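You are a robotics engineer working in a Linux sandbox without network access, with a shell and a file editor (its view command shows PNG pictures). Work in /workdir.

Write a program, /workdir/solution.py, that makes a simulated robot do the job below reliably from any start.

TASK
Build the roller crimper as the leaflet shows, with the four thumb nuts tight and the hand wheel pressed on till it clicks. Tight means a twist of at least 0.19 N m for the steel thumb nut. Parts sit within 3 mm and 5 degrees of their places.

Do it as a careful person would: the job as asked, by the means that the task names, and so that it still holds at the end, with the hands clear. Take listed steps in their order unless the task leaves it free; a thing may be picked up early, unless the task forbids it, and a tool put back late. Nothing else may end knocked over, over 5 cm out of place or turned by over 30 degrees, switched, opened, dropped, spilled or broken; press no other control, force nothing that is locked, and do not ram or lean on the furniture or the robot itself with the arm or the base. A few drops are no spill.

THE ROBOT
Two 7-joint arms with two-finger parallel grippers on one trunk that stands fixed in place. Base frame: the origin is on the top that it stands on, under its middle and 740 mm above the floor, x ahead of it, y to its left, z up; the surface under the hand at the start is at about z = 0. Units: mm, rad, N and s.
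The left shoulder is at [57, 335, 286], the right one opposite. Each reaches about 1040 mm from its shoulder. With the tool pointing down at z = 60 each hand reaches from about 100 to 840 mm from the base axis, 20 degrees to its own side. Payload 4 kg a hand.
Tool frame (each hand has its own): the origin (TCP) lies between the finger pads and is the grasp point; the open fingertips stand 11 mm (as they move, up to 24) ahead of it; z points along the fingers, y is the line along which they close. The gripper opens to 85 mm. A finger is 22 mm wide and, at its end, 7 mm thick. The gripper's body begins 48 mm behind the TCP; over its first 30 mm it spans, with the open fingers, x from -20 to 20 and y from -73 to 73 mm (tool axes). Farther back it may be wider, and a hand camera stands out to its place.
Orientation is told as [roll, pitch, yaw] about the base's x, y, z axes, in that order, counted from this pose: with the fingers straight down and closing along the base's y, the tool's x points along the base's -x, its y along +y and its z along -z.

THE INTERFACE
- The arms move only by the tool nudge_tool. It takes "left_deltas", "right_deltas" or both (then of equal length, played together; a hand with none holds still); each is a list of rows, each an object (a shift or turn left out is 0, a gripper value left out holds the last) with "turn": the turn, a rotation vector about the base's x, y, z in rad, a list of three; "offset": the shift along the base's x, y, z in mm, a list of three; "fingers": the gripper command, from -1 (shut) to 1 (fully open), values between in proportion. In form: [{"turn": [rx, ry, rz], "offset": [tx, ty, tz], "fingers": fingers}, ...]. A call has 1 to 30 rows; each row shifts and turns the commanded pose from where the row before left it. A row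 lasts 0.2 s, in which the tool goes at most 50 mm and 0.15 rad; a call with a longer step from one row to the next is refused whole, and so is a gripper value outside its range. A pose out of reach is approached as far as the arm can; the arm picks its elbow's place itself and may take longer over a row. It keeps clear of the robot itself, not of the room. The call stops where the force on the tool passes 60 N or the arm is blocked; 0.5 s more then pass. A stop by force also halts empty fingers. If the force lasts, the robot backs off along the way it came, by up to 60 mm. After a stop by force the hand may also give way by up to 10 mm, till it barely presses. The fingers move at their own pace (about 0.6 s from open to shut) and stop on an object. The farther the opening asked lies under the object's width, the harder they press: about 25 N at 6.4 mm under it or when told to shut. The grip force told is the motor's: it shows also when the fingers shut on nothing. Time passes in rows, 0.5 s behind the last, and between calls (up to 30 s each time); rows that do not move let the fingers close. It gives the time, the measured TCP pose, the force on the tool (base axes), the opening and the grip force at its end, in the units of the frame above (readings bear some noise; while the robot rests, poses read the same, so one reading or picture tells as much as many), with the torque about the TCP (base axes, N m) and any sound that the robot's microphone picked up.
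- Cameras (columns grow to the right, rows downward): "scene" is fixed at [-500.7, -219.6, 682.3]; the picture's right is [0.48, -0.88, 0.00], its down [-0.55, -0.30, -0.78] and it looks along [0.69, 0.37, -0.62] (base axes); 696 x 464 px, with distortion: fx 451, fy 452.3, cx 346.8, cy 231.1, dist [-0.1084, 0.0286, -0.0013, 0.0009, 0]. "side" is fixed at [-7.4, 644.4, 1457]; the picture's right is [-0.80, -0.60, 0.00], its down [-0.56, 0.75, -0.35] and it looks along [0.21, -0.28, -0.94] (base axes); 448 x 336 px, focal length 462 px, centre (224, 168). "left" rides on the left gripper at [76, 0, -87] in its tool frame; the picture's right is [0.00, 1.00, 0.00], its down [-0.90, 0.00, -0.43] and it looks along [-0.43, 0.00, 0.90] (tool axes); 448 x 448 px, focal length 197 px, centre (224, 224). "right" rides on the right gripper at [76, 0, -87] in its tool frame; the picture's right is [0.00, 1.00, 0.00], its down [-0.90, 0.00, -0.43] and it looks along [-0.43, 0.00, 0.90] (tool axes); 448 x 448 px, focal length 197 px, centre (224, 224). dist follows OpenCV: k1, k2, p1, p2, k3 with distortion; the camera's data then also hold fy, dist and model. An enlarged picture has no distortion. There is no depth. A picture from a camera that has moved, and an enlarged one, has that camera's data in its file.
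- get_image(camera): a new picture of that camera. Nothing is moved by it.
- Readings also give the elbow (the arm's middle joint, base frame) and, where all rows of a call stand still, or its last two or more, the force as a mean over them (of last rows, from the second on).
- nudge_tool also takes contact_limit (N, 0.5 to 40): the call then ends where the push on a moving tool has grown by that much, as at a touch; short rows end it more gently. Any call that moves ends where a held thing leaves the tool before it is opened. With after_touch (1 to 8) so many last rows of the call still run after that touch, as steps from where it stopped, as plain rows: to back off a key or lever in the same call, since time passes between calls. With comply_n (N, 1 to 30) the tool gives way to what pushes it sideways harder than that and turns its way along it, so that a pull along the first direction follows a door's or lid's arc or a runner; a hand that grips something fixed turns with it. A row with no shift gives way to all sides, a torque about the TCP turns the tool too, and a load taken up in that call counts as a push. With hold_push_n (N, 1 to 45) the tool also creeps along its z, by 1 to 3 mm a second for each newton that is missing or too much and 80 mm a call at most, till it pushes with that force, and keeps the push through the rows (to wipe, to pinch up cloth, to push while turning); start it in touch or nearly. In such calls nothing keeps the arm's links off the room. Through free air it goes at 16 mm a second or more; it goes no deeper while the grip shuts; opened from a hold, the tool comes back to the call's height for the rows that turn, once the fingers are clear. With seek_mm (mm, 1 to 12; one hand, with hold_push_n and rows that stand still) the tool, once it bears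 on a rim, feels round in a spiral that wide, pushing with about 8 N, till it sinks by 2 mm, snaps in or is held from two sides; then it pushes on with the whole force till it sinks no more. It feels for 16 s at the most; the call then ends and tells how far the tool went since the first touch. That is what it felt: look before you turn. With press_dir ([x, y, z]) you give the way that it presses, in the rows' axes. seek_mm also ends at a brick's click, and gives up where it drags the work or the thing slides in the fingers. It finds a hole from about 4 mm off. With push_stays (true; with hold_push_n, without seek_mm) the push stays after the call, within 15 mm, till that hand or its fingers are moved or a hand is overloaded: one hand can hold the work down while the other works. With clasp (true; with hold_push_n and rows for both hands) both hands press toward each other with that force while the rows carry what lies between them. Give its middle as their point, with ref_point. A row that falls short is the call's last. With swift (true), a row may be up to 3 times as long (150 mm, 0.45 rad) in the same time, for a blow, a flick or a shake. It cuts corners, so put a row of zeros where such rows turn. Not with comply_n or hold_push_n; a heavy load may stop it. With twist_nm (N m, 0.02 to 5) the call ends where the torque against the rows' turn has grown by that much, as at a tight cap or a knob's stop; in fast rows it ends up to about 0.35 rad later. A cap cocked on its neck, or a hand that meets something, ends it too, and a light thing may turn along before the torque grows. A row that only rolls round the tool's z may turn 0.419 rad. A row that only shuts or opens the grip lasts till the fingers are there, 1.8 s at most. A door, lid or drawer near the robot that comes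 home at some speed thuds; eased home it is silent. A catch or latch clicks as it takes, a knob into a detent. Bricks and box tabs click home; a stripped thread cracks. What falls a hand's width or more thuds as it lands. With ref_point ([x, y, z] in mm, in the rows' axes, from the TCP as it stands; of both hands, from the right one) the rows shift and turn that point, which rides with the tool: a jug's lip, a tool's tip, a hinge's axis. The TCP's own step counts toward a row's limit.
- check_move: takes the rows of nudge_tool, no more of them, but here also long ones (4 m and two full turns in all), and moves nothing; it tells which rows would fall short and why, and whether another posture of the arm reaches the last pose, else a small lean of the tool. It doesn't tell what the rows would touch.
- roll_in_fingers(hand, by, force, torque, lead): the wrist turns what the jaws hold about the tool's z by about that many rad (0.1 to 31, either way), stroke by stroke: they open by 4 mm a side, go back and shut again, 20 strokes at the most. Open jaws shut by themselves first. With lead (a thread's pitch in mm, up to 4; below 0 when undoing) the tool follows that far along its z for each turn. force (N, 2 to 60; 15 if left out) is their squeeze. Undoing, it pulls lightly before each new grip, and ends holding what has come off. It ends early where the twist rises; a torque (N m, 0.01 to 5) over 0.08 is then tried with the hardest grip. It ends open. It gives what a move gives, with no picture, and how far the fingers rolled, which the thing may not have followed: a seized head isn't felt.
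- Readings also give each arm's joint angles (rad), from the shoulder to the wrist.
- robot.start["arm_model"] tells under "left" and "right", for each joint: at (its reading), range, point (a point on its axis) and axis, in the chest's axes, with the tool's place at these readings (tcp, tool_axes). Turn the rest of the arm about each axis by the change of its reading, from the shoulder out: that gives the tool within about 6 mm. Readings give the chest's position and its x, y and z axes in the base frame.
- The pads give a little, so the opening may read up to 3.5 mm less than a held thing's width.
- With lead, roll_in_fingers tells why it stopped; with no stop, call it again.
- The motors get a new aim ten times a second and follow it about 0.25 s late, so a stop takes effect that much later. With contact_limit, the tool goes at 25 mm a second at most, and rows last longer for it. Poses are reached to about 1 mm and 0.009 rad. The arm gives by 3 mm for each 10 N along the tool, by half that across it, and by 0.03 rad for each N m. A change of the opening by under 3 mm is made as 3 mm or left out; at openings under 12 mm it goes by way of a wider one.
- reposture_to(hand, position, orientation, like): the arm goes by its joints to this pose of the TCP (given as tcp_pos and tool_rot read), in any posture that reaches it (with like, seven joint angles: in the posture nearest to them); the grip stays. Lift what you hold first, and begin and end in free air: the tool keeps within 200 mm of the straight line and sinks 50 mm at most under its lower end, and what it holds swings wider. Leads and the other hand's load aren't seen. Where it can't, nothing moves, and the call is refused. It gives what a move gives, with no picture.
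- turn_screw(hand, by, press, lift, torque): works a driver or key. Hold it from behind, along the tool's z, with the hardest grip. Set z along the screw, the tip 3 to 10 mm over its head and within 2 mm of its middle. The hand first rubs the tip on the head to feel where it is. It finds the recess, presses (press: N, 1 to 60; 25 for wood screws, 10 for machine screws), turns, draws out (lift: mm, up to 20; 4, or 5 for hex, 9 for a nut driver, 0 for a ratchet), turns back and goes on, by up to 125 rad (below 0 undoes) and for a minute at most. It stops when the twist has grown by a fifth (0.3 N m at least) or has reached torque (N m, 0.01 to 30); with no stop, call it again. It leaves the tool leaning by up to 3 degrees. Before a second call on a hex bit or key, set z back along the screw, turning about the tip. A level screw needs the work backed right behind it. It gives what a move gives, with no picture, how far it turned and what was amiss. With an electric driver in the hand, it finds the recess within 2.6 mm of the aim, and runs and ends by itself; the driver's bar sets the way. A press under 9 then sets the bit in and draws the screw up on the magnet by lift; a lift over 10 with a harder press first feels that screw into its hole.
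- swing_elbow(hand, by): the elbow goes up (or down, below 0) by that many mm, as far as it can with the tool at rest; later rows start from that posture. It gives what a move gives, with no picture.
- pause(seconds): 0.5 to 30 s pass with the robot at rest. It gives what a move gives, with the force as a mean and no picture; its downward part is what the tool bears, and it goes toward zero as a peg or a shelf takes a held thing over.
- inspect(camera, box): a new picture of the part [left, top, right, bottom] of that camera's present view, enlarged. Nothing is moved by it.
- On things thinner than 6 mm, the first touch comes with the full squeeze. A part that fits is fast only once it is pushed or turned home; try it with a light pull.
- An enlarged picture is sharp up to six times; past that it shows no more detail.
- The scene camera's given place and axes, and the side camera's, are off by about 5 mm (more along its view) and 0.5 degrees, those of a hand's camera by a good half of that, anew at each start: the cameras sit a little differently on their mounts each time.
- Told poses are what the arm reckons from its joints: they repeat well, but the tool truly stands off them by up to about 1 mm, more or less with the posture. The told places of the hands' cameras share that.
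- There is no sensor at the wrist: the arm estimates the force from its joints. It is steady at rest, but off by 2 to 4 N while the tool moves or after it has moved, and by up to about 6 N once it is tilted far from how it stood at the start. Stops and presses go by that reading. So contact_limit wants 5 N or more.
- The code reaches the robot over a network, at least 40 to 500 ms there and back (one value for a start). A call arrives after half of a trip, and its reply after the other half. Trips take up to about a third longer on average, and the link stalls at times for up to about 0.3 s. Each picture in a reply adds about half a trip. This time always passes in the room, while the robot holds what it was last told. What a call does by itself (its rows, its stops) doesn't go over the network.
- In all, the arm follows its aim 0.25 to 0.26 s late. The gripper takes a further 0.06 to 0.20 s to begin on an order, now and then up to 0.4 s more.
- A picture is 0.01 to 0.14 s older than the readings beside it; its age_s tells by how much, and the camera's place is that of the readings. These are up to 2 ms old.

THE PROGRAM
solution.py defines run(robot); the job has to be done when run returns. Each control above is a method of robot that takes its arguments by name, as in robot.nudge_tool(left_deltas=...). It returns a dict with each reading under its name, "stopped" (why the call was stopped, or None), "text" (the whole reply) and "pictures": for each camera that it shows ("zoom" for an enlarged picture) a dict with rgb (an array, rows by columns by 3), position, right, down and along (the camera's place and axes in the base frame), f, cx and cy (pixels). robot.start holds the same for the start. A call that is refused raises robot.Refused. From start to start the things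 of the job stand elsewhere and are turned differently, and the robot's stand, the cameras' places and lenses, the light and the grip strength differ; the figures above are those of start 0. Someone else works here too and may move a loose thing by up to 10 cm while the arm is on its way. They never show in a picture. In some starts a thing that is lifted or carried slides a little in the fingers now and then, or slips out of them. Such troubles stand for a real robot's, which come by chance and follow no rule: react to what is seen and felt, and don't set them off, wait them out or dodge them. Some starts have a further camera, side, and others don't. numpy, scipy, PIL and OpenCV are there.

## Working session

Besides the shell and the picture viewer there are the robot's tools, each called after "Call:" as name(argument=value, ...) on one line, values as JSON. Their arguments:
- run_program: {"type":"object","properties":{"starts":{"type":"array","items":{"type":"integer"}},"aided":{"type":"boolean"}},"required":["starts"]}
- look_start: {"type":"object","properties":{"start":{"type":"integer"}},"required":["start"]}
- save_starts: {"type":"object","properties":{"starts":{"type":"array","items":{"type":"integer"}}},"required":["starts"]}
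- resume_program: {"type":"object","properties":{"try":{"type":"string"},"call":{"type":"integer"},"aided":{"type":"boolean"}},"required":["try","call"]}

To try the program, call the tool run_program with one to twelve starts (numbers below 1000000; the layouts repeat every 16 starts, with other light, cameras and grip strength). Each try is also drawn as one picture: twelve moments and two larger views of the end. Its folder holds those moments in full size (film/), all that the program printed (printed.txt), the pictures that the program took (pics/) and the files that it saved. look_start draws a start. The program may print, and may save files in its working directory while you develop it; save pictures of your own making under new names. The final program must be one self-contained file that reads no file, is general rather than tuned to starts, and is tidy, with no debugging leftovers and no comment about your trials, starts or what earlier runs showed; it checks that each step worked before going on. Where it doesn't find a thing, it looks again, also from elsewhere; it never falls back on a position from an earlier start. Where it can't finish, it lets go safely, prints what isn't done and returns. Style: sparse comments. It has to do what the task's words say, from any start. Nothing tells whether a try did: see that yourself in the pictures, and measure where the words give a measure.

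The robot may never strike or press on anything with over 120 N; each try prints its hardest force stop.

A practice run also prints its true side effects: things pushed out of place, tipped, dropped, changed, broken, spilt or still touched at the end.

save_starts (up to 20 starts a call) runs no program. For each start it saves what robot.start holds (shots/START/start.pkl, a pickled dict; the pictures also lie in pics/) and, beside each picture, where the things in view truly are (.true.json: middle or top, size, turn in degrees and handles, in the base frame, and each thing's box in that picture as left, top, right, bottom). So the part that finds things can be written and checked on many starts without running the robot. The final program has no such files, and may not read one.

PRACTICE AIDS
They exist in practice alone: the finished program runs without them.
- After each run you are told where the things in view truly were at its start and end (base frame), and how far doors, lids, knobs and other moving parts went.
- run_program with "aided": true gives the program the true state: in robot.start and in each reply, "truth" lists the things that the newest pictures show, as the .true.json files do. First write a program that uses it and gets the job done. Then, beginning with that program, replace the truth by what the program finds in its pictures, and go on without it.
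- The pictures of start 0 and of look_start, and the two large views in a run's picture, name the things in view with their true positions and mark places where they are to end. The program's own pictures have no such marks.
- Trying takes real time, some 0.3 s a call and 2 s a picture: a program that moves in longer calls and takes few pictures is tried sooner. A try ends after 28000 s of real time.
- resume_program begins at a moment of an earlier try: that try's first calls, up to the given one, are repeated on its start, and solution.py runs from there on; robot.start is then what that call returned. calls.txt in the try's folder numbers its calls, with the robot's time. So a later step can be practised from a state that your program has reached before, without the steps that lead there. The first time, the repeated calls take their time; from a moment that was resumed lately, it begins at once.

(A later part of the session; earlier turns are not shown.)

```bash
cd /workdir && cat src/30_vision.py src/40_find.py
```

```text
# ---------------------------------------------------------------- pictures and outlines

def tints(rgb):
    """Redness, blueness and brightness, all as logarithms; colours that glare has bleached are restored."""
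    r, g, b = np.moveaxis(np.log(rgb + 8), -1, 0)
    glare = ramp(rgb[..., 1], 195, 255) ** 2
    return np.stack([(1 + 2.2 * glare) * (r - g), (1 + 2.2 * glare) * (b - g), g + .4 * glare], -1)


def table_tint(pictures):
    t = np.vstack([tints(p['rgb'][::3, ::3].astype(np.float32)).reshape(-1, 3) for p in pictures])
    brown = (t[:, 0] > .11) & (t[:, 0] < .4) & (t[:, 1] > -.42) & (t[:, 1] < -.05) & (t[:, 2] > 4.1)
    return np.median(t[brown] if brown.sum() > 200 else t, 0)


class View:
    """A picture with its camera; blind lists the solids that are known to stand in the way."""

    def __init__(self, picture, table, mount=np.eye(4), blind=()):
        self.rgb = np.asarray(picture['rgb'], np.float32)
        axes = np.column_stack([picture['right'], picture['down'], picture['along']])
        self.told = pose(picture['position'], Rotation.from_matrix(axes).as_matrix())
        self.pose = self.told @ mount
        self.f = picture['f']
        self.centre = np.array([picture['cx'], picture['cy']]) - .5
        self.bulge = picture.get('dist', (0, 0))[:2]
        self.size = np.array(self.rgb.shape[1::-1])
        self.table, self.blind = table, []
        self.hide(blind)

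    def hide(self, solids):
        corners = grid((0, self.size[0]), (0, self.size[1])) - self.centre
        rays = unit(np.c_[corners / self.f, np.ones(4)]) @ self.pose[:3, :3].T
        middle = unit(rays.sum(0))
        for solid in solids:
            way = solid[0][:3, 3] - self.eye
            spread = np.arccos((rays @ middle).min()) + np.arcsin(min(norm(solid[1]) / norm(way), 1))
            if self.bulge[0] or norm(way) < norm(solid[1]) or np.arccos(unit(way) @ middle) < spread + .05:
                self.blind.append(solid)
        self.__dict__.pop('clear', None)

    @property
    def eye(self):
        return self.pose[:3, 3]

    def project(self, points, camera=None):
        T = self.pose if camera is None else camera
        d = (points - T[:3, 3]) @ T[:3, :3]
        xy = d[..., :2] / np.maximum(d[..., 2:], 1e-2)
        if self.bulge[0]:
            r = np.minimum((xy ** 2).sum(-1, keepdims=True), 2)
            xy = xy * (1 + self.bulge[0] * r + self.bulge[1] * r * r)
        return self.centre + self.f * xy

    def on_level(self, uv, z):
        d = np.concatenate([(uv - self.centre) / self.f, np.ones_like(uv[..., :1])], -1) @ self.pose[:3, :3].T
        return self.eye + d * (z - self.eye[2]) / np.minimum(d[..., 2:], -1e-3)

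    def scale(self, point):
        """Pixels to the millimetre at this point."""
        return self.f / max((point - self.eye) @ self.pose[:3, 2], 1)

    def sees(self, points, grow=.5):
        uv = self.project(points)
        return ((uv > 2) & (uv < self.size - 3)).all(-1) & ~hidden(self.blind, self.eye, points, grow)

    def sample(self, image, uv):
        flat = np.clip(uv, -9, 9999).astype(np.float32).reshape(-1, 2)
        rows = np.pad(flat, ((0, -len(flat) % 256), (0, 0))).reshape(-1, 256, 2)
        out = cv2.remap(image, rows, None, cv2.INTER_LINEAR, borderMode=cv2.BORDER_REPLICATE)
        return out.reshape(-1, *image.shape[2:])[:len(flat)].reshape(*uv.shape[:-1], *image.shape[2:])

    @cached_property
    def colours(self):
        """For each colour, how much each pixel has of it, from 0 to 1."""
        tint = tints(cv2.GaussianBlur(self.rgb, (0, 0), .8)) - self.table.astype(np.float32)
        a, b, light = np.moveaxis(tint, -1, 0)
        table = ramp(np.abs(a), .1, .06) * ramp(np.abs(b), .15, .1)
        weight, lit = (cv2.blur(cv2.blur(m, (91, 91)), (61, 61)) for m in (table, table * light))
        light = light - lit / (weight + .02)
        grey = ramp(-a, .06, .13) * ramp(a, -.4, -.32) * ramp(b, -.14, -.04)
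        warm = ramp(a, -.35, -.27) * ramp(a, .3, .2)
        return {'table': table, 'green': ramp(-a, .28, .36) * ramp(np.abs(b - .04), .24, .16),
                'red': ramp(a, .18, .36), 'blue': ramp(-a, .25, .4) * ramp(b, .25, .4),
                'yellow': ramp(-b, .14, .32) * warm, 'gold': ramp(-b, .1, .3) * warm,
                'wood': ramp(-b, .05, .13) * ramp(-b, .75, .55) * warm,
                'mark': ramp(-b, .1, .25) * ramp(light, .1, .3),
                'steel': grey, 'white': grey * ramp(light, -.35, .15),
                'black': np.maximum(grey * ramp(light, .35, .1), ramp(-light, .7, 1) * ramp(a, .15, .07))}

    @cached_property
    def clear(self):
        return self.free_of(self.blind)

    def free_of(self, solids):
        """One for each pixel that shows none of these solids."""
        mask = np.zeros(self.size[::-1], np.uint8)
        for solid in solids:
            points = hull_points(solid, 3)
            depth = (points - self.eye) @ self.pose[:3, 2] - 5
            cuts = [a + (b - a) * da / (da - db) for a, da in zip(points, depth) if da > 0
                    for b, db in zip(points[depth < 0], depth[depth < 0])]
            if (depth > 0).any():
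                uv = self.project(np.vstack([points[depth > 0], *cuts]))
                cv2.fillConvexPoly(mask, cv2.convexHull(uv.astype(np.int32)), 1)
        mask[[0, -1]] = mask[:, [0, -1]] = 1
        return 1 - mask.astype(np.float32)

    def shows(self, name, points, unseen=0.):
        """The colour's share at points on the table."""
        return self.sample(unseen + (self.colours[name] - unseen) * self.clear, self.project(points))


class Outline:
    """Points along edges. tone is the colour step expected from their left to their right, if any."""

    def __init__(self):
        self.pieces = []

    def add(self, points, tangents, tone=(0, 0, 0), weight=1., keep=True):
        n = len(points)
        rows = np.c_[points, np.broadcast_to(tangents, (n, 3)), np.tile(tone, (n, 1)), np.full(n, weight)]
        self.pieces.append(rows[np.broadcast_to(keep, n)])

    def line(self, a, b, step, trim=1.5, **options):
        a, b = np.array(a, float), np.array(b, float)
        length = norm(b - a)
        k = np.linspace(trim, length - trim, max(int(length / step), 2))[:, None]
        self.add(a + k * unit(b - a), unit(b - a), **options)

    def ring(self, centre, axis, radius, count, facing=None, **options):
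        """A circle, anticlockwise about axis; with facing, only the side that is turned toward that eye."""
        u = unit(np.cross(axis, EY))
        angles = np.arange(count)[:, None] * 2 * np.pi / count
        out = np.cos(angles) * u + np.sin(angles) * np.cross(axis, u)
        points = centre + radius * out
        keep = True if facing is None else (unit(facing - points) * out).sum(1) > .15
        self.add(points, np.cross(axis, out), keep=keep, **options)

    def flanks(self, a, b, radius, eye, step, **options):
        """The two lines that bound a cylinder as seen from eye."""
        a, b = np.array(a, float), np.array(b, float)
        axis = unit(b - a)
        toward = eye - a - axis * (axis @ (eye - a))
        if norm(toward) > 1.5 * radius:
            k = radius / norm(toward)
            for s in (-1, 1):
                out = radius * (k * unit(toward) + s * np.sqrt(1 - k * k) * np.cross(axis, unit(toward)))
                self.line(a + out, b + out, step, **options)

    def placed(self, T, view):
        """Points, tangents, tones and weights of what the view can see with the model at T."""
        rows = np.vstack(self.pieces)
        rows = rows[view.sees(carry(T, rows[:, :3]))]
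        return rows[:, :3], rows[:, 3:6], rows[:, 6:9], rows[:, 9]


BRIGHTER, GROOVE = (.58, .58, .58), 5.4


def plate_outline(eye):
    out = Outline()
    corners = np.array([(-144.6, -74.7), (144.6, -74.7), (144.6, 74.7), (-144.6, 74.7)])
    for a, b in zip(corners, np.roll(corners, -1, 0)):
        a, b = np.r_[a, PLATE_TOP], np.r_[b, PLATE_TOP]
        if (eye - a) @ np.cross(unit(b - a), EZ) < 5:
            out.line(a, b, 5, 3, tone=(.7, -.7, 0))
    for x in (-30, 0, 30):
        corners = np.array([(x - 9.25, -70.1, PLATE_TOP), (x + 9.25, -70.1, PLATE_TOP), (x, -47.5, PLATE_TOP)])
        for a, b in zip(corners, np.roll(corners, -1, 0)):
            out.line(a, b, 3, 3, tone=(-.85, -.5, 0), weight=1.01)
    for x, y in PINS:
        out.ring(np.array([x, y, PIN_TOP]), EZ, 3.05, 10, tone=(-.9, -.2, -.4), weight=.5)
    return out


def part_outline(kind, eye):
    out, half = Outline(), kind.half
    if kind.form == 'bar':
        for along, (j, k) in enumerate([(1, 2), (0, 2), (0, 1)]):
            for sj, sk in itertools.product((-1, 1), repeat=2):
                a = -half.copy()
                a[j], a[k] = sj * half[j], sk * half[k]
                b = a + 2 * half * np.eye(3)[along]
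                sight = unit(eye - (a + b) / 2)
                low, high = sorted([sj * sight[j], sk * sight[k]])
                if high > 0 and not 0 < low < .1:
                    pieces = [(a, a + 29 * EX), (b - 29 * EX, b)] if along == 0 and sk in kind.grooves else [(a, b)]
                    for piece in pieces:
                        out.line(*piece, max(kind.size[along] / 30, 2), weight=1. if low <= 0 else .7)
        for s, side in itertools.product(kind.grooves, (-1, 1)):
            if s * eye[2] > half[2] + .2 * norm(eye):
                out.line((GROOVE * side, -9, s * half[2]), (GROOVE * side, 9, s * half[2]), 2)
            if side * eye[1] > half[1] + .2 * norm(eye):
                a = np.linspace(.3, np.pi - .3, 10)[:, None]
                out.add((0, side * half[1], s * half[2]) + GROOVE * (np.cos(a) * EX - s * np.sin(a) * EZ),
                        np.sin(a) * EX + s * np.cos(a) * EZ, weight=1.5)
    elif kind.form == 'ring':
        ends = np.array([-3 if kind is NUT else -half[2], half[2]])[:, None] * EZ
        for end, side in zip(ends, (-1, 1)):
            face = side * (eye - end)[2] > .1 * norm(eye)
            out.ring(end, EZ, half[0], 40, None if face else eye, weight=1. if face else .4)
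        out.flanks(*ends, half[0], eye, 2, weight=.4)
    elif kind is WHEEL:
        x, radius = half[:2]
        out.flanks(-10 * EX, 10 * EX, radius, eye, 1.5)
        for side in (-1, 1):
            if side * eye[0] > x + .1 * norm(eye):
                out.ring(side * x * EX, EX, radius - 2.1, 50)
                out.ring((x + .75 if side > 0 else -x) * EX, EX, 11.75 if side > 0 else 6.1, 24, weight=1.5)
            else:
                out.ring(side * 10 * EX, EX, radius, 60, eye)
    else:
        for a, b, radius in kind.sections():
            out.flanks(a * EX, b * EX, radius, eye, max((b - a) / 40, 2))
            for x, s in ((a, -1), (b, 1)):
                if radius > 5 or abs(x) in (136, STUB_END):
                    out.ring(x * EX, EX, radius, int(2 * radius) + 12, None if s * (eye[0] - x) > 10 else eye)
    side = 1 if eye[2] > 0 else -1
    if abs(eye[2]) > half[2] + .2 * norm(eye):
        for x in kind.holes:
            out.ring(np.array([x, 0, side * kind.half[2]]), side * EZ, kind.bore, 20, tone=BRIGHTER, weight=1.5)
    return out


def normals(view, points, tangents, camera=None):
    uv = view.project(points, camera)
    t = unit(view.project(points + .05 * tangents, camera) - uv)
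    return uv, np.stack([-t[..., 1], t[..., 0]], -1)


def steps_across(view, uv, n, tones, reach):
    """Where the picture has an edge near each point: offset along n in pixels, and its strength."""
    s = np.arange(-np.ceil(reach) - 3, np.ceil(reach) + 3.1, .5)
    across = uv[:, None] + s[:, None] * n[:, None]
    along = (n[:, ::-1] * [1, -1])[:, None]
    strip = sum(view.sample(view.rgb, across + k * along) for k in (-1.3, 0, 1.3)) / 3
    step, s = strip[:, 4:] - strip[:, :-4], s[2:-2]
    strength = np.where(tones.any(1)[:, None], np.einsum('nsc,nc->ns', step, tones), norm(step, axis=2))
    best = (strength * (1 - .6 * (s / (reach + 2)) ** 2))[:, 4:-4].argmax(1) + 4
    near = np.take_along_axis(strength, best[:, None] + np.arange(-4, 5), 1)
    share = np.maximum(near - .5 * near[:, 4:5], 0) + 1e-9
    peaked = near[:, 4] >= .9 * near.max(1)
    return s[best] + share @ np.arange(-2, 2.1, .5) / share.sum(1), near[:, 4] * peaked


def edge_equations(view, outline, place, x, reach, free=None):
    """Normal equations that draw an outline onto the picture's edges; place(x) is (model, camera)."""
    T, camera = place(x)
    points, tangents, tones, weights = outline(carry(inv(T), camera[:3, 3])).placed(T, view)
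    if len(points) < 8:
        return np.zeros((len(x), len(x))), np.zeros(len(x)), np.zeros(0), weights[:0]
    uv, n = normals(view, carry(T, points), tangents @ T[:3, :3].T, camera)
    offset, strength = steps_across(view, uv, n, tones, reach)
    J = np.zeros((len(uv), len(x)))
    for j in range(len(x)) if free is None else free:
        T, camera = place(x + 1e-4 * np.eye(len(x))[j])
        J[:, j] = ((view.project(carry(T, points), camera) - uv) * n).sum(1) / 1e-4
    trust = ramp(strength, 3, 14)
    w = weights * trust / (1 + (offset / (.3 * reach + .15)) ** 2) ** 1.5 / .6 ** 2
    return J.T @ (w[:, None] * J), J.T @ (w * offset), ramp(strength, 4, 8) * (np.abs(offset) < 1.5), weights


Fit = namedtuple('Fit', 'pose share weight')


def fit(views, outline, T, spread, reach, axes=np.eye(4)):
    """Refines a pose, held back by spread along and about these axes; share tells how many edges were met."""
    frame = pose(T[:3, 3], axes[:3, :3])
    own, x, stiffness = inv(frame) @ T, np.zeros(6), np.diag(1 / np.array(spread, float) ** 2)
    for k in (1, 1, .7, .5, .3, .2, .1, .1, 0, 0):
        A, b, met, weights = stiffness.copy(), -stiffness @ x, [], []
        for view in views:
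            pixels = max(k * reach * view.scale(T[:3, 3]), 1.5)
            a, c, m, w = edge_equations(view, outline, lambda y: (frame @ twist(y) @ own, view.pose), x, pixels)
            A, b, met, weights = A + a, b + c, np.r_[met, m], np.r_[weights, w]
        x += np.linalg.solve(A, b)
    return Fit(frame @ twist(x) @ own, met @ weights / max(weights.sum(), 25), weights.sum())


def sweep(views, kind, poses, offsets, step, paints=()):
    """Tries the part's outline at each pose plus each offset; gives the poses that agree best with the views.

    paints tell for each view which pixels have the part's colour.
    """
    grains, core, found = [], beads(kind.solids()[:1])[:, :3], []
    for view in views:
        smooth = cv2.GaussianBlur(view.rgb, (0, 0), 1.2)
        gx, gy = (cv2.Sobel(smooth, -1, *order) / 8 for order in ((1, 0), (0, 1)))
        grain = np.dstack([(gx * gx - gy * gy).sum(2), 2 * (gx * gy).sum(2)]) / \
            ((gx * gx + gy * gy).sum(2, keepdims=True) + 8)
        grains.append(cv2.GaussianBlur(grain, (0, 0), .45 * step * view.scale(poses[0][:3, 3])))
    for T in poses:
        scores = np.zeros(len(offsets))
        for view, grain, paint in itertools.zip_longest(views, grains, paints):
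            points, tangents, _, weights = kind.outline(carry(inv(T), view.eye)).placed(T, view)
            if len(points) >= 8:
                some = slice(None, None, len(points) // 70 + 1)
                uv, n = normals(view, carry(T, points[some]), tangents[some] @ T[:3, :3].T)
                expected = np.c_[n[:, 0] ** 2 - n[:, 1] ** 2, 2 * n[:, 0] * n[:, 1]] * weights[some, None]
                moves = (view.project(T[:3, 3] + offsets) - view.project(T[:3, 3]))[:, None]
                scores += view.sample(grain, uv + moves).reshape(len(offsets), -1) @ expected.ravel() \
                    / max(weights[some].sum(), 25)
                if paint is not None:
                    scores += .2 * view.sample(paint, view.project(carry(T, core)) + moves).mean(1)
        found.append((scores.max(), shift(*offsets[scores.argmax()]) @ T))
    return [T for _, T in sorted(found, key=lambda item: -item[0])]


# ---------------------------------------------------------------- finding things

def find_plate(views):
    """The plate's rough pose from any pictures, or None."""
    cell, xs, ys = 4, np.arange(-200, 900, 4), np.arange(-700, 700, 4)
    points = np.c_[grid(xs, ys), np.full(len(xs) * len(ys), PLATE_TOP)]
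    green = sum(v.shows('green', points) for v in views)
    brown = sum(v.shows('table', points) for v in views)
    evidence = ((green - brown) / np.maximum(green + brown, 1)).reshape(len(xs), -1).astype(np.float32)
    offsets = grid(*[np.arange(-190, 191, cell)] * 2)
    best = (0, None)
    for yaw in np.radians(np.arange(0, 180, 2)):
        beyond = (np.abs(offsets @ turn(yaw * EZ)[:2, :2]) - [145, 75]).max(1)
        kernel = (beyond < 0) / (beyond < 0).sum() - ((beyond > 0) & (beyond < 24)) / 3000
        score = cv2.matchTemplate(evidence, kernel.reshape(96, 96).astype(np.float32), cv2.TM_CCORR)
        i, j = np.unravel_index(score.argmax(), score.shape)
        if score[i, j] > best[0]:
            best = score[i, j], shift(xs[i] + 190, ys[j] + 190) @ turn(yaw * EZ)
    if best[0] < .6:
        return None
    marks = grid(np.arange(-46, 47, 2), np.arange(-74, -40, 2), [PLATE_TOP])
    options = [best[1], best[1] @ turn(np.pi * EZ)]
    yellow = [sum(v.shows('mark', carry(T, marks)).mean() for v in views) for T in options]
    return options[np.argmax(yellow)] if max(yellow) > max(.05, 2 * min(yellow)) else None


def calibrate(views, plate):
    """Fits the plate and the camera's place on its mount to several views of one hand."""
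    x = np.zeros(9 + 6 * len(views))
    spread = np.r_[15, 15, .08, [3] * 3, [.007] * 3, np.tile([.35] * 3 + [.001] * 3, len(views))]
    stiffness = np.diag(1 / spread ** 2)
    for reach in (6, 6, 4, 3, 2, 1, .6, 0, 0):
        A, b, shares = stiffness.copy(), -stiffness @ x, []
        for i, view in enumerate(views):
            own = slice(9 + 6 * i, 15 + 6 * i)
            a, c, met, weights = edge_equations(
                view, plate_outline,
                lambda y: (plate @ shift(y[0], y[1]) @ turn(y[2] * EZ), view.told @ twist(y[3:9] + y[own])),
                x, max(reach * view.scale(plate[:3, 3]), 1.5), [*range(9), *range(own.start, own.stop)])
            A, b = A + a, b + c
            shares.append(met @ weights / max(weights.sum(), 60))
        x += np.linalg.solve(A, b)
    return plate @ shift(x[0], x[1]) @ turn(x[2] * EZ), twist(x[3:9]), np.median(shares)


def find_leaflet(views, plate):
    """Pose of the middle of the leaflet's lower edge, or None."""
    w = LEAFLET_SIZE[0] / 2
    up = np.array([0, np.cos(LEAFLET_SLOPE), np.sin(LEAFLET_SLOPE)])
    along, rise = np.linspace(6 - w, w - 6, 21), np.linspace(8, 100, 8)
    paper = np.array([x * EX + 7 * up for x in along] + [s * (w - 6) * EX + r * up for s in (-1, 1) for r in rise])
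    around = np.array([(x, -7, 0) for x in along] + [s * (w + 7) * EX + r * up for s in (-1, 1) for r in rise])

    def scores(options):
        total, seen = 0, 1e-3
        for view in views:
            inner, outer = (np.vstack([carry(T, p) for T in options]) for p in (paper, around))
            both = view.sees(inner) & view.sees(outer)
            step = view.sample(view.colours['white'], view.project(inner)) - \
                view.sample(view.colours['white'], view.project(outer))
            total = total + (step * both).reshape(len(options), -1).sum(1)
            seen = seen + both.reshape(len(options), -1).sum(1)
        return total / np.maximum(seen, 30)

    best = plate @ shift(y=190)
    for x, y, yaw in ((np.arange(-100, 101, 12), np.arange(-80, 81, 7), np.arange(-.12, .13, .04)),
                      (np.arange(-15, 16, 3), np.arange(-8, 9, 2), np.arange(-.03, .04, .01))):
        options = [best @ shift(a, b) @ turn(c * EZ) for a, b, c in grid(x, y, yaw)]
        found = scores(options)
        best = options[found.argmax()]
    return best if found.max() > .3 else None


def leaflet_solids(T):
    w, h = LEAFLET_SIZE
    return moved(T @ turn(LEAFLET_SLOPE * EX), [box((0, h / 2, -100), (w / 2 + 3, h / 2 + 3, 104))])


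def find_table(views, plate):
    """The table's least and greatest x and y in the plate's frame."""
    steps = np.arange(-1000, 1001, 10)
    points = carry(plate, grid(steps, steps, [0]))
    brown = sum(view.shows('table', points) > .5 for view in views).reshape(len(steps), -1) > 0
    seen = sum(view.sample(view.clear, view.project(points)) for view in views).reshape(len(steps), -1) > 0
    edges = []
    for on, known, across in ((brown, seen, np.abs(steps) < 300), (brown.T, seen.T, np.abs(steps) < 550)):
        off = steps[(on[:, across].sum(1) < .25 * known[:, across].sum(1)) & (known[:, across].mean(1) > .2)]
        edges.append([max(off[off < -300], default=-700), min(off[off > 300], default=700)])
    return np.array(edges, float).T


def matches(view, kind, near, reach, least=.4):
    """Places within reach of near where the part's silhouette fits its colour, as (score, pose)."""
    cell = np.interp(max(kind.size), [16, 70, 220], [1, 1.6, 2.5])
    lean = norm((view.eye - near)[:2]) / (view.eye[2] - near[2])
    n = int((norm(kind.half[:2]) + kind.half[2] * min(lean, 2) * 1.3 + 8) / cell)
    m = n + int(reach / cell)
    points = near + cell * grid(np.arange(-m, m + 1), np.arange(-m, m + 1), [0])
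    evidence = view.shows(kind.colour, points, .35).reshape(2 * m + 1, -1)
    yaws = [0] if kind.form == 'ring' else np.arange(0, np.pi, np.pi / (60 if kind.size[0] > 100 else 30))
    corners, scores = hull_points(kind.solids()[0]), []
    blur = int(2 * max(4, 2.5 / view.scale(near)) / cell) | 1
    for yaw in yaws:
        rays = carry(pose(near) @ turn(yaw * EZ), corners) - view.eye
        flat = (view.eye + rays * (near[2] - view.eye[2]) / rays[:, 2:] - near)[:, 1::-1] / cell + n
        inside = np.zeros((2 * n + 1, 2 * n + 1), np.uint8)
        cv2.fillConvexPoly(inside, cv2.convexHull(np.round(16 * flat).astype(np.int32)), 1, shift=4)
        band = cv2.dilate(inside, np.ones((blur + 2, blur + 2), np.uint8)) - cv2.dilate(inside, None)
        inside = cv2.erode(inside, None)
        kernel = inside / max(inside.sum(), 1) - band / max(band.sum(), 1)
        scores.append(cv2.matchTemplate(evidence, kernel.astype(np.float32), cv2.TM_CCORR))
    best, which = np.max(scores, 0), np.argmax(scores, 0)
    peaks = (best > least) & (best == cv2.dilate(best, np.ones((int(24 / cell) | 1,) * 2, np.uint8)))
    return sorted(((float(best[i, j]), pose(near + cell * np.array([i + n - m, j + n - m, 0])) @
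                    turn(yaws[which[i, j]] * EZ)) for i, j in np.argwhere(peaks)), key=lambda found: -found[0])


def sightings(view, kind, allowed):
    """Every place where the view seems to show this kind of part; allowed tells which points may hold one."""
    mask = (view.colours[kind.colour] * view.clear > .5).astype(np.uint8)
    uv = np.argwhere(mask)[:, ::-1]
    points = view.on_level(uv, kind.rest)
    wrong = ~allowed(points)
    mask[uv[wrong, 1], uv[wrong, 0]] = 0
    count, labels = cv2.connectedComponents(cv2.morphologyEx(mask, cv2.MORPH_CLOSE, np.ones((3, 3), np.uint8)))
    found = []
    for label in range(1, count):
        blob = points[(labels[uv[:, 1], uv[:, 0]] == label) & ~wrong]
        if len(blob) < 12:
            continue
        extent, middle = np.ptp(blob, axis=0).max(), (blob.min(0) + blob.max(0)) / 2
        area = len(blob) / view.scale(middle) ** 2 / (kind.size[0] * kind.size[1])
        if area > .25 and .4 * max(kind.size) < extent < 2 * max(kind.size) + 90:
            found += matches(view, kind, middle, 10 + abs(extent - kind.size[0]) / 2)
    return found


def pointing(view, kind, T):
    """Above zero if the drive roller's stub, or the wheel's red face, is at the +x end of this pose."""
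    if kind is WHEEL:
        side = np.sign(carry(inv(T), view.eye)[0])
        face = carry(T, grid([side * kind.half[0]], np.arange(-9, 10, 2), np.arange(-9, 10, 2)))
        return side * (view.shows('red', face).mean() - .15)
    ends = [carry(T, s * grid(np.arange(139, 153), np.arange(-3, 4), [0])) for s in (1, -1)]
    return view.shows('table', ends[1], .5).mean() - view.shows('table', ends[0], .5).mean()


def attitudes(kind, askew):
    """The ways in which the part's outer form can be turned, lying flat or askew."""
    step = np.interp(max(kind.size), (25, 70, 160), (.26, .14, .09))
    pitches, rolls = (0, np.pi / 2), (0, np.pi / 2)
    if askew:
        steepest = .6 if kind.size[0] > 100 else 1.4
        pitches, rolls = np.arange(-steepest, steepest + .01, 1.3 * step), np.arange(10) * np.pi / 10
    base = turn(np.pi / 2 * EY) if kind.form == 'ring' else np.eye(4)
    return [turn(yaw * EZ) @ turn(pitch * EY) @ turn(roll * EX) @ base
            for yaw, pitch, roll in grid(np.arange(0, np.pi, step), pitches, rolls if kind.form == 'bar' else [0])]


def locate(views, paints, kind, centre, source):
    """The full pose of a part that two views show round this point, and the share of its edges that were met.

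    A part that looks the same either way up is taken to have tipped away from the point source.
    """
    def judged(T):
        fits = [fit([view], kind.outline, T, [.6] * 3 + [.005] * 3, 1) for view in views]
        return sum((f.share - .45) * f.weight for f in fits), np.mean([f.share for f in fits]), T

    step = np.interp(max(kind.size), (16, 70, 220), (1.5, 2.6, 6))
    across = np.arange(-1, 1.01, step / (7 + .17 * max(kind.size))) * (7 + .17 * max(kind.size))
    offsets, found = grid(across, across, np.arange(-12, 13, 1.4 * step)), []
    for askew in (False, True):
        poses = [shift(*centre) @ R for R in attitudes(kind, askew)]
        for T in sweep(views, kind, poses, offsets, step, paints)[:8]:
            T = fit(views, kind.outline, T, [5, 5, 5, .2, .2, .2], 1.5 * step).pose
            flipped = [judged(T @ turn(np.pi * v)) for v in (0 * EX, EX, EY)]
            found.append(max(flipped, key=lambda item: item[0] + 3 * item[2][2, 2] +
                             item[2][:3, 2] @ unit((T[:3, 3] - source) * [1, 1, 0])))
        _, share, T = max(found, key=lambda item: item[0])
        if share > .75:
            break
    return fit(views, kind.outline, T, [2, 2, 2, .1, .1, .1], 1).pose, share
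```

```bash
cd /workdir && cat src/50_arm.py src/60_bench.py src/65_survey.py
```

```text
# ---------------------------------------------------------------- one arm

class Arm:
    """pose is where the tool is, aim is where it was last told to be."""

    def __init__(self, robot, side):
        self.robot, self.side = robot, side
        self.mount = np.eye(4)
        self.part, self.grasp, self.span = None, None, 0
        self.read(robot.start)
        self.aim = self.pose

    def read(self, reply):
        def value(name):
            return np.array(reply[f'{self.side}_{name}'], float)
        self.pose = pose(value('tcp_pos'), Rotation.from_euler('xyz', value('tool_rot')).as_matrix()) @ DOWN
        self.q, self.elbow = value('joint angles') * JOINT_SIGNS[self.side], value('elbow')
        self.width, self.force = float(value('grip_width')), value('wrist_force')
        self.reply = reply

    def use(self, control, **arguments):
        self.read(getattr(self.robot, control)(hand=self.side, **arguments))
        self.aim = self.pose

    def rows(self, poses):
        return [{'offset': (B[:3, 3] - A[:3, 3]).tolist(), 'turn': rotvec(B @ inv(A)).tolist()}
                for A, B in zip([self.aim, *poses], poses)]

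    def play(self, poses, width=None, **options):
        """Runs through these poses; False if the arm was stopped on the way."""
        for i in range(0, len(poses), 30):
            rows = self.rows(poses[i:i + 30])
            if width is not None:
                rows[0]['fingers'] = float(np.clip(width / 42.5 - 1, -1, 1))
            self.read(self.robot.nudge_tool(**{f'{self.side}_deltas': rows}, **options))
            self.aim = poses[i + len(rows) - 1]
            if self.reply['stopped']:
                self.aim = self.pose
                tell(self, 'STOP')  #dbg
                if self.part and self.width < self.span - 5:
                    raise Dropped(f'the {self.part.kind.name} slipped out of the fingers')
                return False
        apart, angle = gap(self.aim, self.pose)
        if apart > 3 or angle > .03 or 'hold_push_n' in options:
            self.aim = self.pose
        return True

    def line(self, goal, step=30., rest=0, **options):
        apart, angle = gap(self.aim, goal)
        n = int(max(apart / step, angle / min(.12, step / 100))) + 1
        return self.play([blend(self.aim, goal, (i + 1) / n) for i in range(n)] + [goal] * rest, **options)

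    def settle(self, goal):
        """Brings the tool itself to a pose, whatever load has been bending the arm."""
        for _ in range(4):
            if gap(self.pose, goal)[0] > .7:
                self.aim = pose(self.pose[:3, 3], self.aim[:3, :3])
                self.line(pose(goal[:3, 3], self.aim[:3, :3]), 2)

    def push(self, force, direction, rows=6, **options):
        self.play([self.aim] * rows, hold_push_n=force, press_dir=list(map(float, direction)), **options)

    def grip(self, width):
        self.play([self.aim], width)

    def solids(self, own_camera=False):
        load = moved(self.grasp, self.part.kind.solids()) if self.part else []
        if own_camera:
            return moved(self.pose, fingers(self.width) + load)
        return moved(self.pose, gripper(self.width) + load) + links(self.side, self.elbow, self.pose)

    def picture(self, points=None):
        """A picture of the hand's camera, enlarged to just hold these points."""
        if points is None:
            return self.robot.get_image(camera=self.side)['pictures'][self.side]
        local = carry(inv(self.pose @ LENS @ self.mount), points)
        uv = np.clip(PIXELS / 2 + FOCAL * local[:, :2] / np.maximum(local[:, 2:], 1), 0, PIXELS)
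        half = np.clip(np.ptp(uv, axis=0).max() / 2, 38, PIXELS / 2)
        middle = np.clip((uv.min(0) + uv.max(0)) / 2, half, PIXELS - half)
        frame = [int(round(c)) for c in np.r_[middle - half, middle + half]]
        return self.robot.inspect(camera=self.side, box=frame)['pictures']['zoom']


def clearance(side, postures, shape, obstacles):
    """The least gap between the obstacles and the arm in these postures; shape holds the hand's beads."""
    spheres, k = [], np.linspace(0, 1, 8)[:, None]
    for q in postures:
        elbow, T = chain(side, q)
        wrist = T[:3, 3] - WRIST * T[:3, 2]
        arm = np.r_[elbow + .6 * k * (SHOULDERS[side] - elbow), elbow + k * (wrist - elbow)]
        spheres += [np.c_[carry(T, shape[:, :3]), shape[:, 3]], np.c_[arm, np.r_[75 - 20 * k, 75 - 27 * k]]]
    spheres = np.vstack(spheres)
    return (distance(obstacles, spheres[:, :3]) - spheres[:, 3]).min()


def route(side, start, goal, shape, obstacles, margin=22):
    """Tool poses, a row apart, of a free way between two poses; None if there is none."""
    ends = [joints(side, start), joints(side, goal)]
    if ends[0] is None or not in_reach(ends[1]):
        return None
    room = [min(clearance(side, [q], shape, obstacles) - 3, margin) for q in ends]
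    poses = [shift(z=rise) @ T @ shift(z=-back) for T in (start, goal)
             for rise, back in ((50, 0), (110, 0), (190, 0), (280, 0), (0, 80), (60, 80), (0, 160))]
    nodes = ends + [q for q in (joints(side, T) for T in poses) if in_reach(q)]
    dice, low, high = np.random.default_rng(0), np.minimum(*ends), np.maximum(*ends)
    for _ in range(80):
        q = dice.uniform(low, high)
        out = turn((q[0] + dice.normal(0, .3)) * EZ) @ shift(dice.uniform(150, 600), 0, dice.uniform(180, 450))
        via = joints(side, shift(*SHOULDERS[side][:2]) @ out @ turn((np.pi - q[6]) * EZ) @ DOWN)
        if in_reach(via):
            nodes.append(via)
    nodes, levers = np.array(nodes), np.array([450, 450, 0, 350, 300, 300, 150])
    lengths = norm((nodes[:, None] - nodes) * levers, axis=2) + 40
    free = set()

    def between(i, j, step):
        return np.linspace(nodes[i], nodes[j], int(lengths[i, j] / step) + 2)[1:]

    for _ in range(400):
        before = dijkstra(lengths, indices=0, return_predecessors=True)[1]
        if before[1] < 0:
            break
        path = [1]
        while path[0]:
            path.insert(0, before[path[0]])
        for i, j in zip(path, path[1:]):
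            need = min([margin] + [room[k] for k in (i, j) if k < 2])
            if (i, j) in free or clearance(side, between(i, j, 25), shape, obstacles) >= need:
                free.add((i, j))
            elif j > 1 and clearance(side, [nodes[j]], shape, obstacles) < min(room):
                lengths[j, :] = lengths[:, j] = 0
                break
            else:
                lengths[i, j] = lengths[j, i] = 0
                break
        else:
            rows = [start]
            for i, j in zip(path, path[1:]):
                fine = [chain(side, q)[1] for q in between(i, j, 6)]
                for T, after in zip(fine, fine[1:]):
                    apart, angle = gap(rows[-1], after)
                    if apart > 42 or angle > .135:
                        rows.append(T)
                rows += [fine[-1]] * 2
            return rows[1:]
    return None


# ---------------------------------------------------------------- moving about the bench

def perch(side, azimuth, radius=310, height=340, roll=0.):
    out = turn(azimuth * EZ) @ shift(radius, 0, height)
    return shift(*SHOULDERS[side][:2]) @ out @ turn((np.pi + roll) * EZ) @ DOWN


def facing(side, point, roll=0.):
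    """The tool upright at a point, its camera turned by roll from the side away from the arm's base."""
    x, y = (point - SHOULDERS[side])[:2]
    return perch(side, np.arctan2(y, x), np.hypot(x, y), point[2], roll)


class Bench:
    """What is known about the table, and how the arms get about on it."""
    HEADROOM = box((0, 0, -50), (2000, 2000, 105))

    def __init__(self, robot):
        self.robot = robot
        self.arms = [Arm(robot, side) for side in SHOULDERS]
        self.tints = {}
        self.plate, self.edges = None, None
        self.fixtures, self.walls = POST + column('left') + column('right'), []
        self.loose, self.fitted, self.cradles = [], [], {}
        self.perches = {}

    def other(self, arm):
        return self.arms[arm is self.arms[0]]

    def scenery(self, but=None):
        parts = [solid for part in self.loose + self.fitted if part is not but for solid in part.solids()]
        parts += [solid for kind, solid in self.cradles.items() if not but or but.kind is not kind]
        return self.fixtures + parts + ([] if self.plate is None else moved(self.plate, PLATE))

    def view(self, camera, picture):
        blind = list(self.fixtures)
        for arm in self.arms:
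            blind += arm.solids(own_camera=arm.side == camera)
        blind = [s for s in blind if distance([s], np.array([picture['position']]))[0] > 0]
        if camera not in self.tints:
            self.tints[camera] = table_tint([picture])
        mounts = {arm.side: arm.mount for arm in self.arms}
        return View(picture, self.tints[camera], mounts.get(camera, np.eye(4)), blind)

    def look(self, arm, points=None):
        return self.view(arm.side, arm.picture(points))

    def shape(self, arm):
        return beads(gripper(arm.width) + (moved(arm.grasp, arm.part.kind.solids()) if arm.part else []))

    def room(self, arm, poses, width, obstacles):
        postures = [joints(arm.side, T) for T in poses]
        if not all(map(in_reach, postures)):
            return -np.inf
        return clearance(arm.side, postures, beads(gripper(width)), obstacles + self.walls)

    def way(self, arm, goal, alone=False):
        obstacles = self.scenery() + self.walls + [self.HEADROOM] + ([] if alone else self.other(arm).solids())
        return route(arm.side, arm.aim, goal, self.shape(arm), obstacles)

    def follow(self, arm, rows, width=None):
        if not arm.play(rows, width) or gap(arm.pose, rows[-1])[0] > 8:
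            raise Trouble(f'the {arm.side} arm was held up on its way')
        if norm(arm.elbow - chain(arm.side, joints(arm.side, rows[-1]))[0]) > 80:
            arm.use('swing_elbow', by=150)

    def travel(self, arm, goal, width=None, then=()):
        """Goes to a pose by a free way; the other arm makes room for that and for the poses in then."""
        rows = self.way(arm, goal, alone=True)
        if rows:
            self.park(self.other(arm), self.reaching(arm, [*rows[::4], goal, *then]))
            rows = self.way(arm, goal)
        if not rows:
            raise Trouble(f'the {arm.side} arm finds no free way')
        self.follow(arm, rows, width)

    def park(self, arm, busy):
        """Takes an idle arm well away from the solids in busy."""
        def room(T):
            return clearance(arm.side, [joints(arm.side, T)], shape, busy)

        shape = beads(gripper(85))
        here = room(arm.pose) if joints(arm.side, arm.pose) is not None else 0
        if here < 110:
            options = [(.05 * gap(T, arm.pose)[0] - min(room(T), 200), T) for T in self.perches[arm.side]]
            for _, T in sorted(options, key=lambda option: option[0])[:6]:
                rows = room(T) > here + 10 and self.way(arm, T)
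                if rows:
                    return self.follow(arm, rows)

    def raise_elbow(self, arm):
        """Brings the arm into the plain elbow-up posture that the planning assumes."""
        arm.line(shift(z=max(390 - arm.pose[2, 3], 0)) @ arm.aim, 45)
        x, y = (arm.pose[:3, 3] - SHOULDERS[arm.side])[:2]
        T = perch(arm.side, np.arctan2(y, x), 340, 390)
        arm.use('reposture_to', position=T[:3, 3].tolist(),
                orientation=Rotation.from_matrix((T @ DOWN)[:3, :3]).as_euler('xyz').tolist(),
                like=(joints(arm.side, T) * JOINT_SIGNS[arm.side]).tolist())

    def reaching(self, arm, poses):
        """The solids of this arm at these tool poses."""
        return [solid for T in poses if joints(arm.side, T) is not None for solid in
                moved(T, gripper(40)) + links(arm.side, chain(arm.side, joints(arm.side, T))[0], T)]

    def get_bearings(self):
        views = [self.view(camera, picture) for camera, picture in self.robot.start['pictures'].items()]
        self.plate = find_plate(views)
        leaflet = find_leaflet(views, self.plate)
        self.edges = low, high = find_table(views, self.plate)
        self.fixtures += leaflet_solids(leaflet)
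        self.walls = moved(self.plate, [box((0, high[1] + 500, 0), (2000, 500, 2000)),
                                        box((low[0] - 600, 0, 0), (500, 2000, 2000)),
                                        box((high[0] + 600, 0, 0), (500, 2000, 2000)),
                                        box((0, low[1] - 650, 0), (2000, 500, 2000))])
        for arm in self.arms:
            self.raise_elbow(arm)
            perches = [perch(arm.side, a, radius) for a in np.arange(-2.7, 2.8, .3) for radius in (280, 460)]
            self.perches[arm.side] = [T for T in perches if self.room(arm, [T], 85, self.scenery()) > 35]
        return views

    def calibrate(self, arm):
        above = carry(self.plate, (0, -10, 205))
        corners, views = carry(self.plate, grid((-150, 150), (-80, 80), [PLATE_TOP])), []
        for roll in (-1.7, 0, 1.7):
            self.travel(arm, facing(arm.side, above, roll), 85)
            views.append(self.look(arm, corners))
        self.plate, arm.mount, share = calibrate(views, self.plate)
        return share


class Survey(Bench):
    """Keeps track of where the loose parts lie."""

    def __init__(self, robot):
        super().__init__(robot)
        self.cells, self.lookouts, self.phantoms = None, [], []

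    def open_table(self, points):
        local = carry(inv(self.plate), points)
        low, high = self.edges
        inside = ((local[:, :2] > low + 20) & (local[:, :2] < high - 30)).all(1)
        inside[inside] = distance(moved(self.plate, PLATE[:1]) + self.fixtures, points[inside] * [1, 1, 0]) > 3
        return inside

    def wanted(self, kind):
        elsewhere = self.fitted + [arm.part for arm in self.arms if arm.part]
        return kind.count - sum(part.kind is kind for part in elsewhere)

    def missing(self, score=.7):
        return [kind for kind in KINDS
                if sum(part.kind is kind and part.score > score for part in self.loose) < self.wanted(kind)]

    def note(self, view):
        """Adds what the view shows to the list of loose parts."""
        found = [Part(kind, T, score * ramp(view.scale(T[:3, 3]), -.6, .6))
                 for kind in KINDS if self.wanted(kind) for score, T in sightings(view, kind, self.open_table)]
        found = [part for part in found if part.score > .6 or
                 not any(other.kind is part.kind and other.overlaps(part) for other in self.phantoms)]
        kept = []
        for part in sorted(self.loose + found, key=lambda part: -part.score):
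            if sum(p.kind is part.kind for p in kept) < self.wanted(part.kind) and not any(map(part.overlaps, kept)):
                kept.append(part)
        self.loose = kept

    def covers(self, camera, blind):
        local = carry(inv(camera), self.cells)
        seen = (np.abs(local[:, :2]).max(1) < 1.02 * local[:, 2]) & (local[:, 2] < 450)
        seen[seen] = ~hidden(blind, camera[:3, 3], self.cells[seen], 12)
        return seen

    def plan_lookouts(self):
        (x0, y0), (x1, y1) = self.edges
        cells = carry(self.plate, grid(np.arange(x0, x1, 25), np.arange(y0, y1, 25), [10]))
        self.cells = cells[self.open_table(cells)]
        for arm, azimuth, radius, roll in itertools.product(self.arms, np.arange(-2.8, 2.9, .4), (260, 400, 540),
                                                            (-1.2, 0, 1.2)):
            T = perch(arm.side, azimuth, radius, 230, roll)
            if self.room(arm, [T], 85, self.scenery()) > 30:
                self.lookouts.append((arm, T, self.covers(T @ LENS, self.fixtures + moved(T, fingers(85)))))

    def search(self, interest, done, views=16):
        """Looks at the table's cells, those of most interest first, until done() holds."""
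        lookouts = [lookout for lookout in self.lookouts if not lookout[0].part]
        while views and lookouts and not done():
            gains = [interest @ seen / (1500 + gap(T, arm.pose)[0]) for arm, T, seen in lookouts]
            arm, T, seen = lookouts.pop(int(np.argmax(gains)))
            if self.way(arm, T, alone=True):
                self.travel(arm, T, 85)
                self.note(self.look(arm))
                interest, views = np.where(seen, .15 * interest, interest), views - 1
```

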